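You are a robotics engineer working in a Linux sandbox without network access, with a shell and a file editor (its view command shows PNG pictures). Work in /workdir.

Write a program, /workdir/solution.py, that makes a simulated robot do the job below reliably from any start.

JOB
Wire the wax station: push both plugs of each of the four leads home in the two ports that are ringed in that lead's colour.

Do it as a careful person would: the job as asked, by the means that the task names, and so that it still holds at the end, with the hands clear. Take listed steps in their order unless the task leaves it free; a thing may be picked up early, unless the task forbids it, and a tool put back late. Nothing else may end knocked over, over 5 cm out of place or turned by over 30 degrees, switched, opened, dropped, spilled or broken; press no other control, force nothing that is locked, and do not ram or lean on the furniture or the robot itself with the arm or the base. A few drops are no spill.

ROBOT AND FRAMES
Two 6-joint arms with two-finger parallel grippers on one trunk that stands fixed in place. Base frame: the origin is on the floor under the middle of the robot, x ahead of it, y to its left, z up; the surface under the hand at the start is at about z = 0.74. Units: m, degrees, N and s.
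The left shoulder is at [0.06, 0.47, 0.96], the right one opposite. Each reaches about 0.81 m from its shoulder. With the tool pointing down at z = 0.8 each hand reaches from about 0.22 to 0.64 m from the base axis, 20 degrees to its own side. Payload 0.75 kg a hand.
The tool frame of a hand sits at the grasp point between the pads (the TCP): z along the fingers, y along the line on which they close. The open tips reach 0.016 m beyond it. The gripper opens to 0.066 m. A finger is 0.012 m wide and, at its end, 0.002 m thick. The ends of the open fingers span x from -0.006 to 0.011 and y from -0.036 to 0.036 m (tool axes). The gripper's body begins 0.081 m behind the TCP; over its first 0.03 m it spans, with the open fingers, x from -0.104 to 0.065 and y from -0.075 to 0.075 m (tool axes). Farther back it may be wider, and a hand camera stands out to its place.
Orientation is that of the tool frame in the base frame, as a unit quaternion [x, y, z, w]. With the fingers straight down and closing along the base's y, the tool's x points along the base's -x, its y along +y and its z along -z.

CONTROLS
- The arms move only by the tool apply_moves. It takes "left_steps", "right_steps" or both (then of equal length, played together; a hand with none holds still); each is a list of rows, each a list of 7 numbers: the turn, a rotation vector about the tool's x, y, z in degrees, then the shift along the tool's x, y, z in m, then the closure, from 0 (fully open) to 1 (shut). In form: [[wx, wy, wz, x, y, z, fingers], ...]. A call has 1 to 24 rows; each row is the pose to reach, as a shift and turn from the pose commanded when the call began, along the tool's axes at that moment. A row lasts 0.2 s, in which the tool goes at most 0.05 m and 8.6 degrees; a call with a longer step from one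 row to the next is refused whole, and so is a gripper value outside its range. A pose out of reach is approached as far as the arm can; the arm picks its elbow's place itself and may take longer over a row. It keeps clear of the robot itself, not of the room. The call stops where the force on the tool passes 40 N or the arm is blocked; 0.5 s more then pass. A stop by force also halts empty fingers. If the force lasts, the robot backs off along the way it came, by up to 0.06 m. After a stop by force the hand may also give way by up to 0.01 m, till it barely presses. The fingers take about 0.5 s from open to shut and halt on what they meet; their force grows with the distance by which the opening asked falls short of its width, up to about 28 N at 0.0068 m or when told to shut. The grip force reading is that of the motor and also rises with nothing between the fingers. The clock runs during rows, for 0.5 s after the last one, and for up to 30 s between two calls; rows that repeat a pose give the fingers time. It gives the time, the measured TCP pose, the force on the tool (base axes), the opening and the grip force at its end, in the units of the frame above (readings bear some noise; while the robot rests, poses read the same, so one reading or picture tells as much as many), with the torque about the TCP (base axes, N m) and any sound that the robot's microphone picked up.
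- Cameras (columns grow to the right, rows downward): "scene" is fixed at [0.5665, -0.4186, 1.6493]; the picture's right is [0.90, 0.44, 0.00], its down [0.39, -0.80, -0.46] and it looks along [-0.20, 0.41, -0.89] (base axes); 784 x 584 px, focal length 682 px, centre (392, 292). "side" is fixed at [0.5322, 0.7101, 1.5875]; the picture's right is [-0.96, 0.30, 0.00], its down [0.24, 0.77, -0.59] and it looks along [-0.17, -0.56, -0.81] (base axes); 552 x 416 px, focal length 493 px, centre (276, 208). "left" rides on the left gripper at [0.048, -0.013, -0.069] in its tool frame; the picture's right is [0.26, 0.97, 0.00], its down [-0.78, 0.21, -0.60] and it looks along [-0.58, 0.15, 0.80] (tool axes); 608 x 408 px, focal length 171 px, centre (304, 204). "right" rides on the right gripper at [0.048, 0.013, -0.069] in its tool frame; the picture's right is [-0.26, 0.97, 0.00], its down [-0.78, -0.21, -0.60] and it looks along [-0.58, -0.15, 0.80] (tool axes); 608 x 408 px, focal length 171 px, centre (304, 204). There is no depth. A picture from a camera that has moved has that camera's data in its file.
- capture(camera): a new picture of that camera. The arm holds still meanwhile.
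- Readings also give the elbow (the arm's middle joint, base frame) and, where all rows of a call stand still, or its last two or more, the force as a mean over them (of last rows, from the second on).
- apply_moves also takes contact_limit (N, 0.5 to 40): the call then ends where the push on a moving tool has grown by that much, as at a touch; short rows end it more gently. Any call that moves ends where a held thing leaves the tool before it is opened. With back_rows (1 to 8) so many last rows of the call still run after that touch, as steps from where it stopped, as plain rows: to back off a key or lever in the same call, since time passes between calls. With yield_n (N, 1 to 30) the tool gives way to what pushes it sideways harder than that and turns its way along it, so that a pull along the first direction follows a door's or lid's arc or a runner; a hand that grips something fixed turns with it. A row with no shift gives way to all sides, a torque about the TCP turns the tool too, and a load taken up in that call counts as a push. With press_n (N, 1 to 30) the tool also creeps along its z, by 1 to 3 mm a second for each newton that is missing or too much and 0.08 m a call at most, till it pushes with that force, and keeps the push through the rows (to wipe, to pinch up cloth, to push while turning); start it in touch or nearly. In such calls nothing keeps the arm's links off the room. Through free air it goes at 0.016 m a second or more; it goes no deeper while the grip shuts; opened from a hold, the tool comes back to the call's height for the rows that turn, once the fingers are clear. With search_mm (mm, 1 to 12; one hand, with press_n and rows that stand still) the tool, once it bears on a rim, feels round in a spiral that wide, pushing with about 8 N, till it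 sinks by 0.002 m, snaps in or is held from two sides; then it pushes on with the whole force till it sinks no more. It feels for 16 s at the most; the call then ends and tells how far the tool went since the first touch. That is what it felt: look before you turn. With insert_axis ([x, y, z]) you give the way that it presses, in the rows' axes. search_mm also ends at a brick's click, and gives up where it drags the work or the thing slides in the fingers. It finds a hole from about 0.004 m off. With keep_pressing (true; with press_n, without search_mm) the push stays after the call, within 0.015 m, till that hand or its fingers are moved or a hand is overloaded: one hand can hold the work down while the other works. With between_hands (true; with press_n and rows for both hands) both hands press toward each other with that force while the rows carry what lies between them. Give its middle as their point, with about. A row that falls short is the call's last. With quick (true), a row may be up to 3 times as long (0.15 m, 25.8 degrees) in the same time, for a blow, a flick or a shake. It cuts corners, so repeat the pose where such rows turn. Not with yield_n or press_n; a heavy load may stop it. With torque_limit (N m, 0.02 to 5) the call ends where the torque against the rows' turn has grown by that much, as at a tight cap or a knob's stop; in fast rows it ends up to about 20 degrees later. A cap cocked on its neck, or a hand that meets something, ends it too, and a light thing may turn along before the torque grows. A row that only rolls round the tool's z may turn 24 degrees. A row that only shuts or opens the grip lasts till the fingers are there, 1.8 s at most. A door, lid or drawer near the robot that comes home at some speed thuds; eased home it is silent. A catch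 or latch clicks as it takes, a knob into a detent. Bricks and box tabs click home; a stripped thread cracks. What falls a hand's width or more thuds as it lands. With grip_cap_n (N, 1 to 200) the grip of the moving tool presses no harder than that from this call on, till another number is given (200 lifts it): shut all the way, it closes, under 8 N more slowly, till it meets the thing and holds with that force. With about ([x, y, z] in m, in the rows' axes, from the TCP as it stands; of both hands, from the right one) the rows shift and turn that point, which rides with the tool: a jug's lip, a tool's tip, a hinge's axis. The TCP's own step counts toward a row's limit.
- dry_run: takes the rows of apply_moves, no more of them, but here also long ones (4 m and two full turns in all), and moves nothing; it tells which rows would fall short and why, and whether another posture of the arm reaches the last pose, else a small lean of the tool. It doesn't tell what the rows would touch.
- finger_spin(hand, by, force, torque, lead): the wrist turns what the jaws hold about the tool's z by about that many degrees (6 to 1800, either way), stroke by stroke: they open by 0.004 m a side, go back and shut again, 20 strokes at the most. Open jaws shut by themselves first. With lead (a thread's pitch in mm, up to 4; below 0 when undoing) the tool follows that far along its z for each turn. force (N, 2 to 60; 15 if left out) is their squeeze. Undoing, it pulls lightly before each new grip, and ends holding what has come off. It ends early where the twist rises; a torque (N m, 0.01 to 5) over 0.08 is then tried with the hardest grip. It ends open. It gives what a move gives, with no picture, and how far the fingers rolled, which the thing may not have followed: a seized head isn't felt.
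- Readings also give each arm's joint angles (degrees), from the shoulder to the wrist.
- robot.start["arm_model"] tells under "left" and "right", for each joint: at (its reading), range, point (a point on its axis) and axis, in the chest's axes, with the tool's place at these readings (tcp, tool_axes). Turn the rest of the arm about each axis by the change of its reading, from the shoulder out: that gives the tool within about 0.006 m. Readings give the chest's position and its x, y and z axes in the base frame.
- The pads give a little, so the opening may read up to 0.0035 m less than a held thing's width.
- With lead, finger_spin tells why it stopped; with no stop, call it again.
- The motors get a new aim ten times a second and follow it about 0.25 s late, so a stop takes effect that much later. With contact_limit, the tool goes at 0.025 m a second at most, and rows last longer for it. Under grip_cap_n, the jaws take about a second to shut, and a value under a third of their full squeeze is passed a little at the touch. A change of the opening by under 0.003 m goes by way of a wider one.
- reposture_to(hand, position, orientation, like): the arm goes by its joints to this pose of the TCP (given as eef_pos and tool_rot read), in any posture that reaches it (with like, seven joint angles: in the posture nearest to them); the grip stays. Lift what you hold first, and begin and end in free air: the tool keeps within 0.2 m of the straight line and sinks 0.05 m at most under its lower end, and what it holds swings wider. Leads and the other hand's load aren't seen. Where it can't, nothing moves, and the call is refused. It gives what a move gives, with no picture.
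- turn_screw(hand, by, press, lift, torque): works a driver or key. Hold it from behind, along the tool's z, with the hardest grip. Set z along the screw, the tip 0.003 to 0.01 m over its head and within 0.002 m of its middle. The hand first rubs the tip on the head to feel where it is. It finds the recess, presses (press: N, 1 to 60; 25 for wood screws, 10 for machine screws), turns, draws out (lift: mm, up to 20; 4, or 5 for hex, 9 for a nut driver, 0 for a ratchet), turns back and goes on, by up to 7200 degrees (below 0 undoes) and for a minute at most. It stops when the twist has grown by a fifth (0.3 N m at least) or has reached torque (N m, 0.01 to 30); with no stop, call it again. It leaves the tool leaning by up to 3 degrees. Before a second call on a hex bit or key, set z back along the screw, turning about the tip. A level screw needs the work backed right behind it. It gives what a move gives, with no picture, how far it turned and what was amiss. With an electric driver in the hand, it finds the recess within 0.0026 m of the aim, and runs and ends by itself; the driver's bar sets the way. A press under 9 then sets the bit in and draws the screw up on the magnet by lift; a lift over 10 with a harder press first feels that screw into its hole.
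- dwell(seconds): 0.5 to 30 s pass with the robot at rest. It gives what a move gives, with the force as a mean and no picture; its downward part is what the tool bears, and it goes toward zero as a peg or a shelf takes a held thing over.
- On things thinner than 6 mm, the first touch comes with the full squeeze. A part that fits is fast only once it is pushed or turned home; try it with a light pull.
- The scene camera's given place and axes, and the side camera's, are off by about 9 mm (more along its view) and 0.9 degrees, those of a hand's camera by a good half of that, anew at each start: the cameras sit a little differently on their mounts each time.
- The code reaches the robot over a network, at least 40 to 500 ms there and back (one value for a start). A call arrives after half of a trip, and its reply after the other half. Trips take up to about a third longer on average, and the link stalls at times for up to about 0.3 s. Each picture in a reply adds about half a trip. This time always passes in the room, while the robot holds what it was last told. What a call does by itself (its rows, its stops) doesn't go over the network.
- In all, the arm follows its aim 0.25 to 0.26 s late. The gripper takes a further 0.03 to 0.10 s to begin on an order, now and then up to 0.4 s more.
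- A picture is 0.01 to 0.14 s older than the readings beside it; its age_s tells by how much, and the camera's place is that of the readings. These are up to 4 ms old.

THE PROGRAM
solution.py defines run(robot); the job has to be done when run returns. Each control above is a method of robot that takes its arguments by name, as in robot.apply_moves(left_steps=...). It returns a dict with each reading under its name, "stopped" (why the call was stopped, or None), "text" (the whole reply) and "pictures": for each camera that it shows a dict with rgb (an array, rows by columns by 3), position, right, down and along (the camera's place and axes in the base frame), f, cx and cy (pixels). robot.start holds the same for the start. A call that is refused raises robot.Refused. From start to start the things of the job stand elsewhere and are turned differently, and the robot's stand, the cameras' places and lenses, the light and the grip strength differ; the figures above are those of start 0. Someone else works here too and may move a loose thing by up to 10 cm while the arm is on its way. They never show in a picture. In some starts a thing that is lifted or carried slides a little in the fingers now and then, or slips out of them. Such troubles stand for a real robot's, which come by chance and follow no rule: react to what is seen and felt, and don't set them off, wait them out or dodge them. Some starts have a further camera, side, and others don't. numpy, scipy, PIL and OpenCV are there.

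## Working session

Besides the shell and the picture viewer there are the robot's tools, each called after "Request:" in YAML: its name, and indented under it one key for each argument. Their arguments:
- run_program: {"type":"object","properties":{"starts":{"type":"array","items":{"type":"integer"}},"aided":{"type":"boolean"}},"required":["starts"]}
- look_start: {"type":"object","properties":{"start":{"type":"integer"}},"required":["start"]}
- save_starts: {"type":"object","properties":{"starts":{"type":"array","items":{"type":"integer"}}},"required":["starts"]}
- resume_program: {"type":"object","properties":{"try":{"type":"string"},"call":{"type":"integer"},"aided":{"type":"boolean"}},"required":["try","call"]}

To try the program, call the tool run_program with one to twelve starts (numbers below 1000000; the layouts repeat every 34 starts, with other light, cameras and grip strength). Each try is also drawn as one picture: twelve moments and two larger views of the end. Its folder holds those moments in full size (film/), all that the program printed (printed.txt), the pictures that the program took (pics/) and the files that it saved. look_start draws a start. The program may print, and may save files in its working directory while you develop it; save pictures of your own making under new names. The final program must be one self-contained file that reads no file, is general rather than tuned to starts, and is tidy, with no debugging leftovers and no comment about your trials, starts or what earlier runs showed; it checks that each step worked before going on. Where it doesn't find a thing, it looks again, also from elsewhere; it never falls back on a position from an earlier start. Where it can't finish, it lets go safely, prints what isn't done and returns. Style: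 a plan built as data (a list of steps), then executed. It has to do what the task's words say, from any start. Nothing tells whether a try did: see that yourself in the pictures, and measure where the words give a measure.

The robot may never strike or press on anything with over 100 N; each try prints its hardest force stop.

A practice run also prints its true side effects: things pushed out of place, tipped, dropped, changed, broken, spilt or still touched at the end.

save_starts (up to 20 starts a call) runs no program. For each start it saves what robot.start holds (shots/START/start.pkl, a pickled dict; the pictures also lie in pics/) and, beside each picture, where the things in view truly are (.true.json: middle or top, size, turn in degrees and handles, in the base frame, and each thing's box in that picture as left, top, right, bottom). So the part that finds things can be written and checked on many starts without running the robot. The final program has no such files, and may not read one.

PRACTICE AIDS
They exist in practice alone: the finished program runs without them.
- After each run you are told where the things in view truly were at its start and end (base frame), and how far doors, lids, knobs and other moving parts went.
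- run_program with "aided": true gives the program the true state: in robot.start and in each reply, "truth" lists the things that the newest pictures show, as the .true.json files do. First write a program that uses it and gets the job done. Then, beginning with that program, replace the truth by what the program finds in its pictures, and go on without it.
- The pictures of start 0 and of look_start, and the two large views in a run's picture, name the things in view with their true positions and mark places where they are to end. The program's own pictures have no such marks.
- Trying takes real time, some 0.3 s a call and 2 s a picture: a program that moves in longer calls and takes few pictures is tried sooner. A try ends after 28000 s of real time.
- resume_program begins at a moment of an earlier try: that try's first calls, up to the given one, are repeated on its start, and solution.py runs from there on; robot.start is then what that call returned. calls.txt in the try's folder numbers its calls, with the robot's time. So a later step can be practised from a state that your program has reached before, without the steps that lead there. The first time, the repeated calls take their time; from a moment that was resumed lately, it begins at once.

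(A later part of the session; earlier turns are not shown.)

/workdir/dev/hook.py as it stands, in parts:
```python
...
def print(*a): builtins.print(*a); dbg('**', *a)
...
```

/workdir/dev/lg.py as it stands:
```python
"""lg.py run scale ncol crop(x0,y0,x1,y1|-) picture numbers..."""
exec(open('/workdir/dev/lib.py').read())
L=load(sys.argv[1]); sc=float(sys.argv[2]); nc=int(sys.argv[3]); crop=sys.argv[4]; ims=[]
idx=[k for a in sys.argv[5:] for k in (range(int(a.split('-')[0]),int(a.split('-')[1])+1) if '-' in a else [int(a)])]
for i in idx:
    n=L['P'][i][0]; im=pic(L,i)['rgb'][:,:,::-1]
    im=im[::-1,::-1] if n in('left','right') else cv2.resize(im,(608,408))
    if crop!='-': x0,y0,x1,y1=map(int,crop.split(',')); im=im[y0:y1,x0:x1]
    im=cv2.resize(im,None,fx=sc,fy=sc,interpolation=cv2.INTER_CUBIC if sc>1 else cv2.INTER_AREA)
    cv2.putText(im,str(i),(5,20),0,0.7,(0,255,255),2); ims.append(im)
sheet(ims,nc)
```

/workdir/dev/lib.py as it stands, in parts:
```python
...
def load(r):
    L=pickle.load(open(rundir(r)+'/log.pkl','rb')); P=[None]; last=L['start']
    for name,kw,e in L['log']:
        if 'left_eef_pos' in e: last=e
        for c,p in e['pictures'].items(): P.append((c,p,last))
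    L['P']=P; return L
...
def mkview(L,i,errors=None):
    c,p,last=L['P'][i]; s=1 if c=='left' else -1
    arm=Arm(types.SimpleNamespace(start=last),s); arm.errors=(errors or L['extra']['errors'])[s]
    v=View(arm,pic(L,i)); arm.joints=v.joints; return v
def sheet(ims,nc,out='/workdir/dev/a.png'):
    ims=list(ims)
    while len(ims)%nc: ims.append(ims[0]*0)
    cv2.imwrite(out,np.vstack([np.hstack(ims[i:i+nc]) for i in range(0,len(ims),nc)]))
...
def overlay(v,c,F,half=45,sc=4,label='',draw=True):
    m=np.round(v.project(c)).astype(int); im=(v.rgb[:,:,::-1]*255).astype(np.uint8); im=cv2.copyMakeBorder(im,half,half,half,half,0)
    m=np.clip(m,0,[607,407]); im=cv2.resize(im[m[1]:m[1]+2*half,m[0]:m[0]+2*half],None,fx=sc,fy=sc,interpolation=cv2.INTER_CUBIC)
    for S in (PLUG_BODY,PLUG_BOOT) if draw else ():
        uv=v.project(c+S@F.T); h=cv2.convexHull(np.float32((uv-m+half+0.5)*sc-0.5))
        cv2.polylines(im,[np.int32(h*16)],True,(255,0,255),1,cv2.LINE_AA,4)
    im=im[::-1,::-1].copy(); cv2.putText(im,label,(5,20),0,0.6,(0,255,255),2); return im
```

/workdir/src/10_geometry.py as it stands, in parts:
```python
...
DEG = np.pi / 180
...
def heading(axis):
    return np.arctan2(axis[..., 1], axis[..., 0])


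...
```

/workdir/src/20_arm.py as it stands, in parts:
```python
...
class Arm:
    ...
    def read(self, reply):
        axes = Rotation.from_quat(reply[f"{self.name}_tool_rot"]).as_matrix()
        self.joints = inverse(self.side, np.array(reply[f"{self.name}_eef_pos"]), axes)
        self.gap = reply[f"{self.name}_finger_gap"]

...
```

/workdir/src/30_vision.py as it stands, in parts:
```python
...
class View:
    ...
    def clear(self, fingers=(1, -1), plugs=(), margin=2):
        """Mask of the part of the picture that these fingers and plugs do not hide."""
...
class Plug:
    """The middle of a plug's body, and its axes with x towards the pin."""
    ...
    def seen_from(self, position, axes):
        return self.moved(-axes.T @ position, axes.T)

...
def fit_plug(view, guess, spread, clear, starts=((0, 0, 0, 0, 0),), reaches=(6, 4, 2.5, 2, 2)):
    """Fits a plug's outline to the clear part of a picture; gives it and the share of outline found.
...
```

```bash
cd /workdir; grep -v TEXT runs/011*/dbg.txt | cut -c1-130 | sed 's/ F \[.*//' | awk -F'[[ ]' '$2>=258 && $2<=428' | grep -v -e went -e 'feed [0-9]' -e STOP -e settled| head -90; python3 dev/lg.py 011 3 4 245,145,365,275 39-46
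```

```text
[259 t=418 p=40]   fit [ 0.7 -0.8  2.9] pitch 5.3 yaw -0.1 share 0.74
[259 t=418 p=40]   ring [ 0.  -0.   0.1]
[272 t=436 p=40] ** The push failed: the right arm stopped in row 3 (right hand): the arm was blocked; the commanded pose is now t
[273 t=437 p=40]   feed -0.0 [ 3.1 -1.7  2.6]
[274 t=438 p=40]   feed -0.0 [-4.7 -1.8  0.8]
[275 t=439 p=40]   feed -6.0 [-29.1   9.1  -9. ]
[277 t=441 p=41]   fit [-1.8 -0.6  0.5] pitch -1.6 yaw 0.2 share 0.54
[277 t=441 p=41]   ring [ 0.  -0.3  0. ]
[290 t=458 p=41] ** The push failed: the right arm stopped in row 3 (right hand): the arm was blocked; the commanded pose is now t
[291 t=460 p=41]   feed -0.0 [-12.1  -0.5  -2. ]
[292 t=461 p=41]   feed -0.0 [-20.   -0.8  -5.9]
[294 t=462 p=42]   fit [-1.6 -0.5  0.5] pitch -1.1 yaw 0.1 share 0.40
[294 t=462 p=42]   ring [ 0.  -0.4  0. ]
[307 t=480 p=42] HEARD snap
[307 t=480 p=42] ** The push failed: the right arm stopped in row 3 (right hand): the arm was blocked; the commanded pose is now t
[308 t=481 p=42]   feed -0.0 [ 4.6 -0.7 -0.9]
[309 t=482 p=42]   feed -0.0 [ 4.4 -0.4 -0.7]
[310 t=483 p=42]   feed -6.0 [ 2.9 -0.7 -0.5]
[311 t=484 p=42] HEARD pop
[311 t=484 p=42]   feed -12.0 [-39.8  26.4  -8.3]
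[313 t=486 p=43]   fit [-2.  -0.5  0.4] pitch -2.0 yaw 0.3 share 0.35
[313 t=486 p=43] ** Step 'seat' failed: the plug does not lie well in the fingers.
[315 t=490 p=43]   down [3.1 4.9 4.6]
[318 t=494 p=43] PLAN review | r[378, -2, 749]-62? y[305, -196, 750]-74? y[356, 282, 748]95? g[402, -202, 748]-73? b[440, -40, 749
[320 t=498 p=44] PLAN begin hover grasp lift seat let_go inspect | r[380, -1, 749]-61 g[425, -248, 749]-27 b[441, -35, 748]-23 y[3
[320 t=498 p=44] MOVE cost -2.72 g[425, -248, 749]-27 port y -0.296 hold [ 1.2  0.  12.8] tilt 30 roll 0 gap 0.024 seat -10 tail N
[320 t=498 p=44] ** Green plug, right hand: seat it.
[322 t=504 p=45]   fit [-1.1  0.2  0.4] pitch 0.2 yaw 1.0 share 0.95
[325 t=510 p=45]   down [ 1.  -0.4  2.2]
[326 t=511 p=45]   gap 11.8
[329 t=515 p=46]   fit [-1.7  0.2 -0.4] pitch 0.4 yaw -0.1 share 0.61
[329 t=515 p=46]   ring [ 0.  -0.   0.4]
[340 t=529 p=46] HEARD snap
[345 t=535 p=47]   ring [-0.   0.   0.4]
[345 t=535 p=47]   fit [ 1.1 -0.3  0.1] pitch -0.4 yaw 0.6 share 0.72
[345 t=535 p=47] PLAN review | r[380, -1, 749]-61? b[441, -35, 748]-23? y[305, -196, 750]-74? y[356, 282, 748]95?
[347 t=539 p=48] PLAN begin hover grasp lift seat let_go inspect | b[461, -42, 748]-14 r[380, -1, 749]-61? y[305, -196, 750]-74? y
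[347 t=539 p=48] MOVE cost -0.81 b[461, -42, 748]-14 port y -0.029 hold [ 1.7  0.  13.8] tilt 30 roll 8 gap 0.024 seat 10 tail Non
[347 t=539 p=48] ** Blue plug, right hand: seat it.
[349 t=544 p=49]   fit [ 0.2 -0.6  1. ] pitch -2.1 yaw 0.1 share 0.96
[352 t=550 p=49]   down [0.2 0.1 3.2]
[353 t=551 p=49]   gap 12.0
[356 t=555 p=50]   fit [-1.4 -0.   0.2] pitch -3.8 yaw -0.0 share 0.66
[356 t=555 p=50]   ring [ 0.  -0.1  0.2]
[369 t=573 p=50] HEARD snap
[370 t=575 p=50] ** The push failed: the right arm stopped in row 3 (right hand): the arm was blocked; the commanded pose is now t
[371 t=576 p=50]   feed -0.0 [-0.9 -0.2  0.1]
[372 t=577 p=50]   feed -0.0 [-2.  -0.4  0.1]
[373 t=578 p=50] HEARD pop
[373 t=578 p=50]   feed -6.0 [-21.1   9.7  -1.5]
[375 t=580 p=51]   fit [-1.1  0.1  0.3] pitch -2.4 yaw 1.1 share 0.58
[375 t=580 p=51]   ring [ 0.  -0.3 -0.1]
[387 t=596 p=51] HEARD snap
[388 t=597 p=51] ** The push failed: the right arm stopped in row 3 (right hand): the arm was blocked; the commanded pose is now t
[389 t=598 p=51]   feed -0.0 [-0.3 -0.2  1.3]
[390 t=599 p=51]   feed -0.0 [-0.4 -0.1  1.2]
[391 t=601 p=51]   feed -6.0 [-2.9 -0.3  1.3]
[392 t=602 p=51] HEARD pop
[392 t=602 p=51]   feed -12.0 [-45.4  25.1  -6.2]
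[394 t=603 p=52]   fit [-1.5  0.   0.1] pitch -5.3 yaw 0.5 share 0.56
[394 t=603 p=52]   ring [ 0.  -0.5 -0.7]
[408 t=623 p=52] ** The push failed: the right arm stopped in row 3 (right hand): the arm was blocked; the commanded pose is now t
[409 t=624 p=52]   feed -0.0 [-17.5   0.7  -8.2]
[411 t=626 p=53]   fit [-1.   0.1 -0.1] pitch -4.2 yaw 0.3 share 0.60
[411 t=626 p=53]   ring [ 0.  -0.2  0. ]
[421 t=639 p=53] HEARD snap
[426 t=644 p=54]   ring [ 0.  -0.2  0.2]
[426 t=644 p=54]   fit [ 1.1 -0.   0.1] pitch -0.3 yaw -0.0 share 0.80
[426 t=644 p=54] PLAN review | r[380, -1, 749]-61? y[305, -196, 750]-74? y[356, 282, 748]95?
```

View /workdir/dev/a.png

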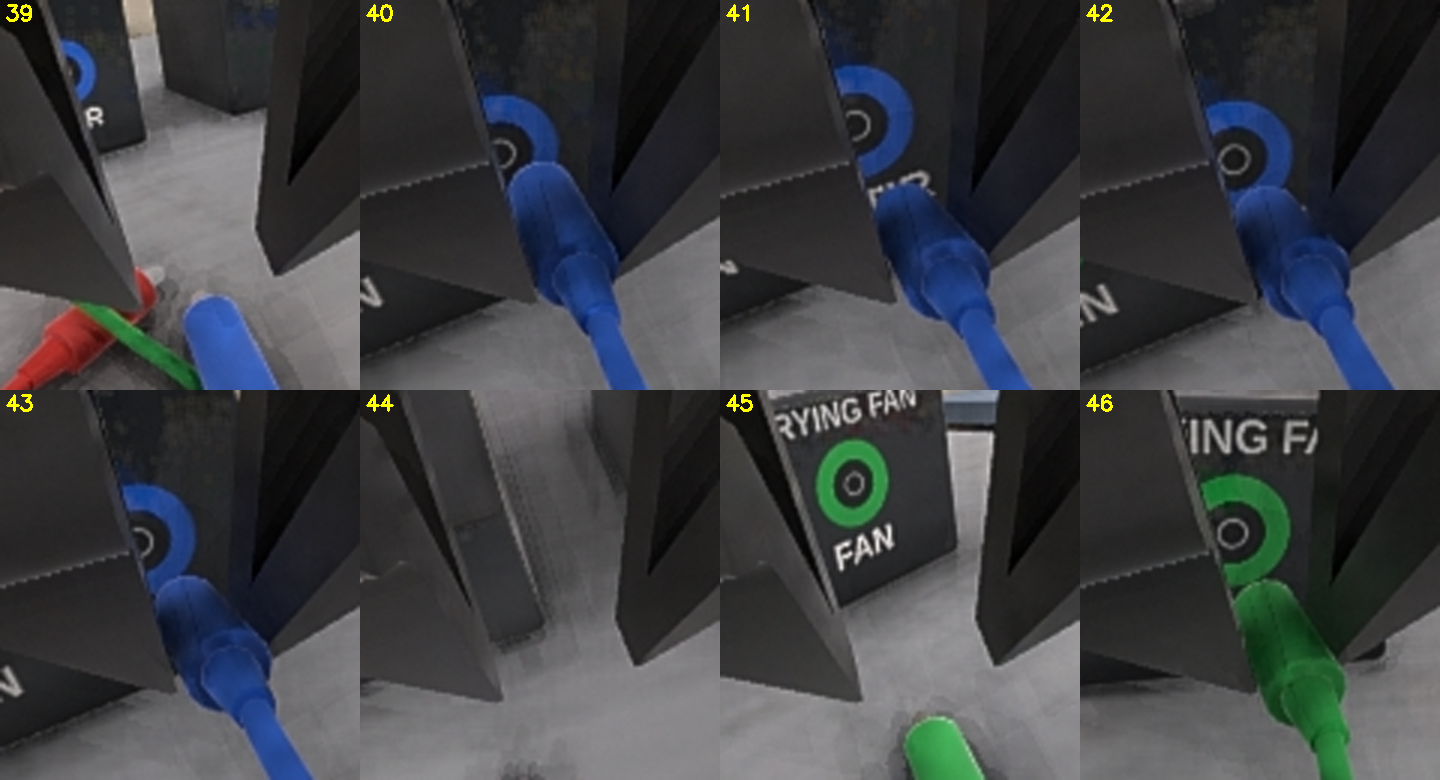

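```bash
cd /workdir; cat > dev/v1.py <<'E'
exec(open('/workdir/dev/lib.py').read())
L=load('011'); ims=[]
np.set_printoptions(precision=1)
for i in (40,41,42,43,46,58):
    s,err=L['views'][i]; v=mkview(L,i,{s:err})
    f=[f for f in L['fits'] if f['pic']==i and f['multi']][0]
    g=Plug(f['colour'],*f['guess']); res=[]
    for a,z,p in itertools.product((0,-4,-8,4),(0,3,-3),(0,)):
        pl,sh=fit_plug(v,g,(0.003,0.0005,0.0012,0.1,0.03),v.clear(fingers=(-s,)),[(a/1000,0,z/1000,p*DEG,0)])
        d=pl.seen_from(g.centre,g.axes); res.append((sh,pl,f"{i} start {a},{z} -> {d.centre*1000} pitch {np.arcsin(d.axes[2,0])/DEG:.1f} share {sh:.2f}"))
    res.sort(key=lambda r:-r[0])
    for r in res[:4]: print(r[2])
    ims+=[overlay(v,*f['fit'],label=f'{i} old'),overlay(v,res[0][1].centre,res[0][1].axes,label=f'{i} new')]
sheet(ims,4)
E
python3 dev/v1.py
```

```text
40 start 4,3 -> [ 0.7 -0.8  2.9] pitch 5.3 share 0.74
40 start 0,3 -> [ 0.7 -0.8  2.9] pitch 5.4 share 0.74
40 start 4,0 -> [ 0.7 -0.8  2.9] pitch 5.4 share 0.74
40 start 0,0 -> [ 0.4 -0.7  2.7] pitch 7.3 share 0.73
41 start -4,3 -> [-1.8 -0.6  0.5] pitch -1.6 share 0.54
41 start 0,3 -> [-1.8 -0.6  0.5] pitch -1.6 share 0.54
41 start 0,0 -> [-1.8 -0.6  0.5] pitch -1.6 share 0.53
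41 start -8,0 -> [-1.7 -0.6  0.5] pitch -1.7 share 0.53
42 start -4,3 -> [-1.6 -0.5  0.5] pitch -1.1 share 0.40
42 start 0,3 -> [-1.6 -0.5  0.5] pitch -1.1 share 0.40
42 start 0,0 -> [-1.6 -0.5  0.5] pitch -1.1 share 0.40
42 start -8,3 -> [-1.6 -0.5  0.5] pitch -1.1 share 0.40
43 start 0,-3 -> [-2.  -0.5  0.3] pitch -2.0 share 0.35
43 start -8,0 -> [-2.  -0.5  0.3] pitch -2.0 share 0.35
43 start 4,-3 -> [-2.  -0.5  0.3] pitch -2.0 share 0.35
43 start -8,3 -> [-2.  -0.5  0.3] pitch -2.0 share 0.35
46 start -8,3 -> [-1.7  0.2 -0.4] pitch 0.4 share 0.61
46 start -4,3 -> [-1.7  0.2 -0.4] pitch 0.4 share 0.61
46 start -4,0 -> [-1.7  0.2 -0.4] pitch 0.4 share 0.61
46 start 0,-3 -> [-1.7  0.2 -0.4] pitch 0.4 share 0.61
58 start -4,3 -> [ 0.1 -0.  -0. ] pitch -0.5 share 0.50
58 start 0,0 -> [ 0.1 -0.  -0. ] pitch -0.4 share 0.50
58 start 0,-3 -> [ 0.1 -0.  -0. ] pitch -0.4 share 0.50
58 start -4,-3 -> [ 0.1 -0.  -0. ] pitch -0.4 share 0.50
```

View /workdir/dev/a.png

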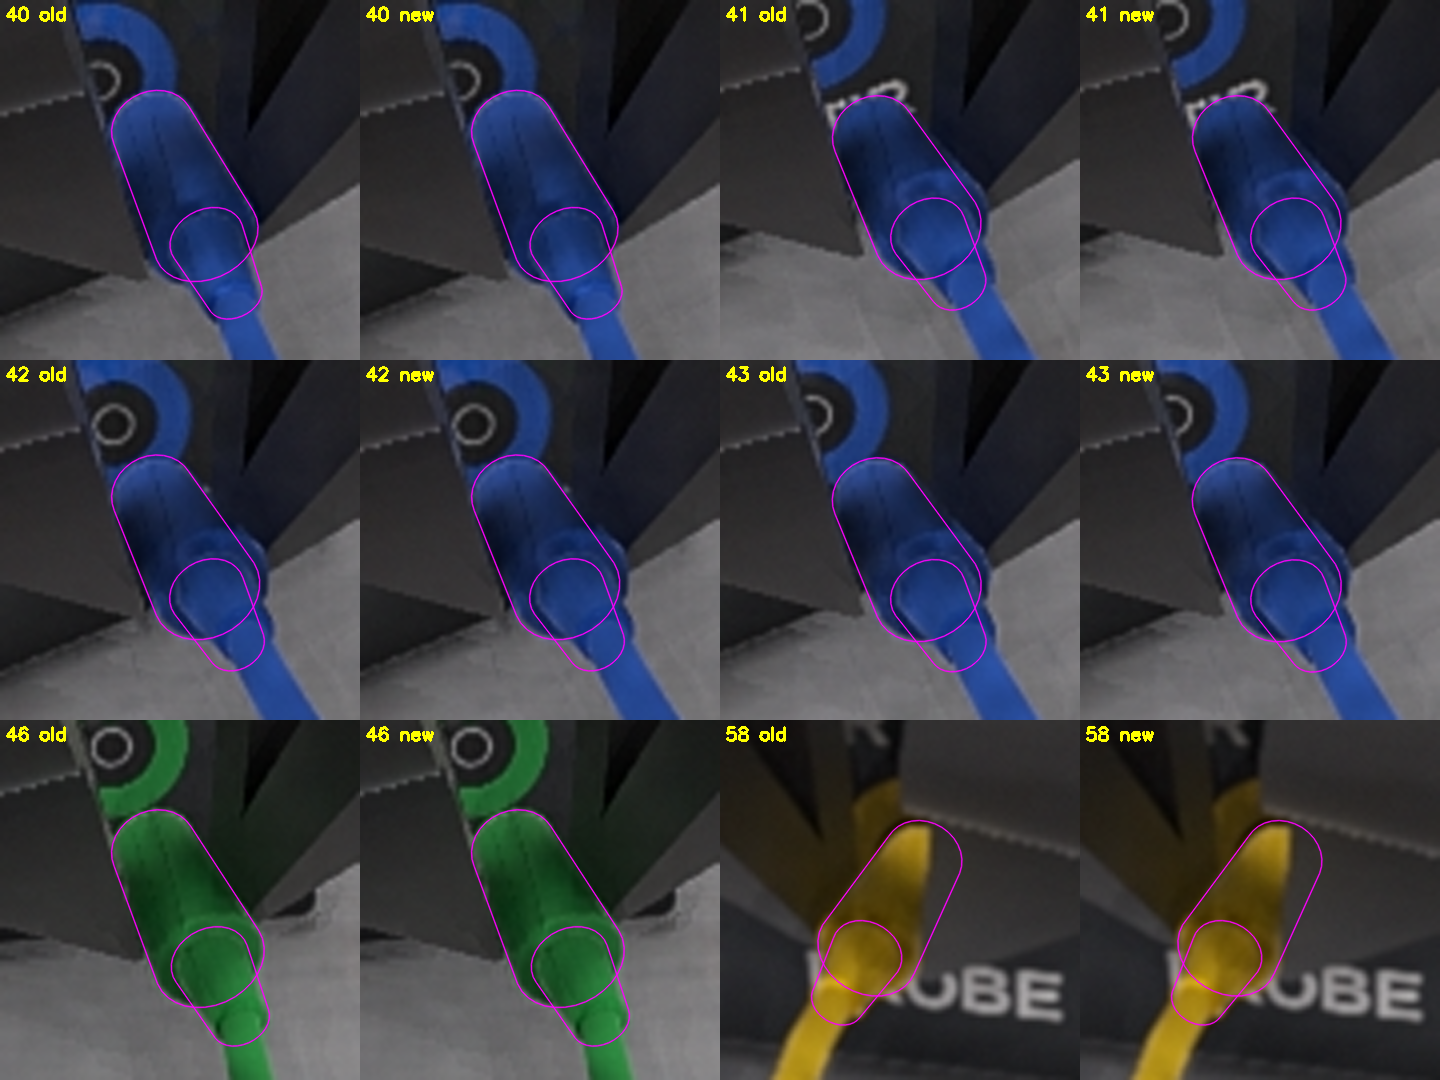

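```bash
cd /workdir; cat > dev/v1.py <<'E'
exec(open('/workdir/dev/lib.py').read())
L=load('011'); ims=[]
np.set_printoptions(precision=1)
for i in (41,42,43,46,51,52):
    s,err=L['views'][i]; v=mkview(L,i,{s:err})
    f=[f for f in L['fits'] if f['pic']==i and f['multi']][0]
    g=Plug(f['colour'],*f['guess']); res=[]
    for a,z,p,y in itertools.product((0,-4,-8),(0,3),(0,-10,10),(0,6,-6)):
        pl,sh=fit_plug(v,g,(0.005,0.001,0.003,0.2,0.1),v.clear(fingers=(-s,)),[(a/1000,0,z/1000,p*DEG,y*DEG)])
        d=pl.seen_from(g.centre,g.axes); res.append((sh,pl,f"{i} start {a},{z},{p},{y} -> {d.centre*1000} pitch {np.arcsin(d.axes[2,0])/DEG:.1f} yaw {heading(d.axes[:,0])/DEG:.1f} share {sh:.2f}"))
    res.sort(key=lambda r:-r[0])
    for r in res[:2]: print(r[2])
    ims+=[overlay(v,*f['fit'],label=f'{i} old'),overlay(v,res[0][1].centre,res[0][1].axes,label=f'{i} new')]
sheet(ims,4)
E
python3 dev/v1.py
```

```text
41 start 0,3,0,-6 -> [-4.8 -0.5  2.2] pitch -3.4 yaw 1.8 share 0.73
41 start -8,0,-10,6 -> [-4.8 -0.4  2.3] pitch -3.5 yaw 1.7 share 0.73
42 start -8,3,-10,0 -> [-4.7 -0.4  2.1] pitch -2.6 yaw 2.0 share 0.55
42 start 0,0,10,0 -> [-4.7 -0.4  2.1] pitch -2.6 yaw 1.9 share 0.55
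43 start -8,0,0,0 -> [-5.9 -0.4  2.5] pitch -5.2 yaw 1.3 share 0.57
43 start -4,0,10,0 -> [-5.9 -0.4  2.5] pitch -5.1 yaw 1.4 share 0.56
46 start -8,3,-10,0 -> [-1.9  0.2 -0.3] pitch 0.0 yaw -0.2 share 0.63
46 start -4,0,-10,0 -> [-1.9  0.2 -0.3] pitch 0.0 yaw -0.2 share 0.63
51 start 0,3,-10,-6 -> [-2.   0.4  1. ] pitch -3.4 yaw 1.1 share 0.61
51 start 0,3,0,-6 -> [-2.   0.4  1. ] pitch -3.3 yaw 1.1 share 0.61
52 start 0,3,0,6 -> [-1.8  0.5  1.1] pitch -1.8 yaw 2.4 share 0.62
52 start 0,3,10,0 -> [-1.8  0.5  1.1] pitch -1.8 yaw 2.4 share 0.62
```

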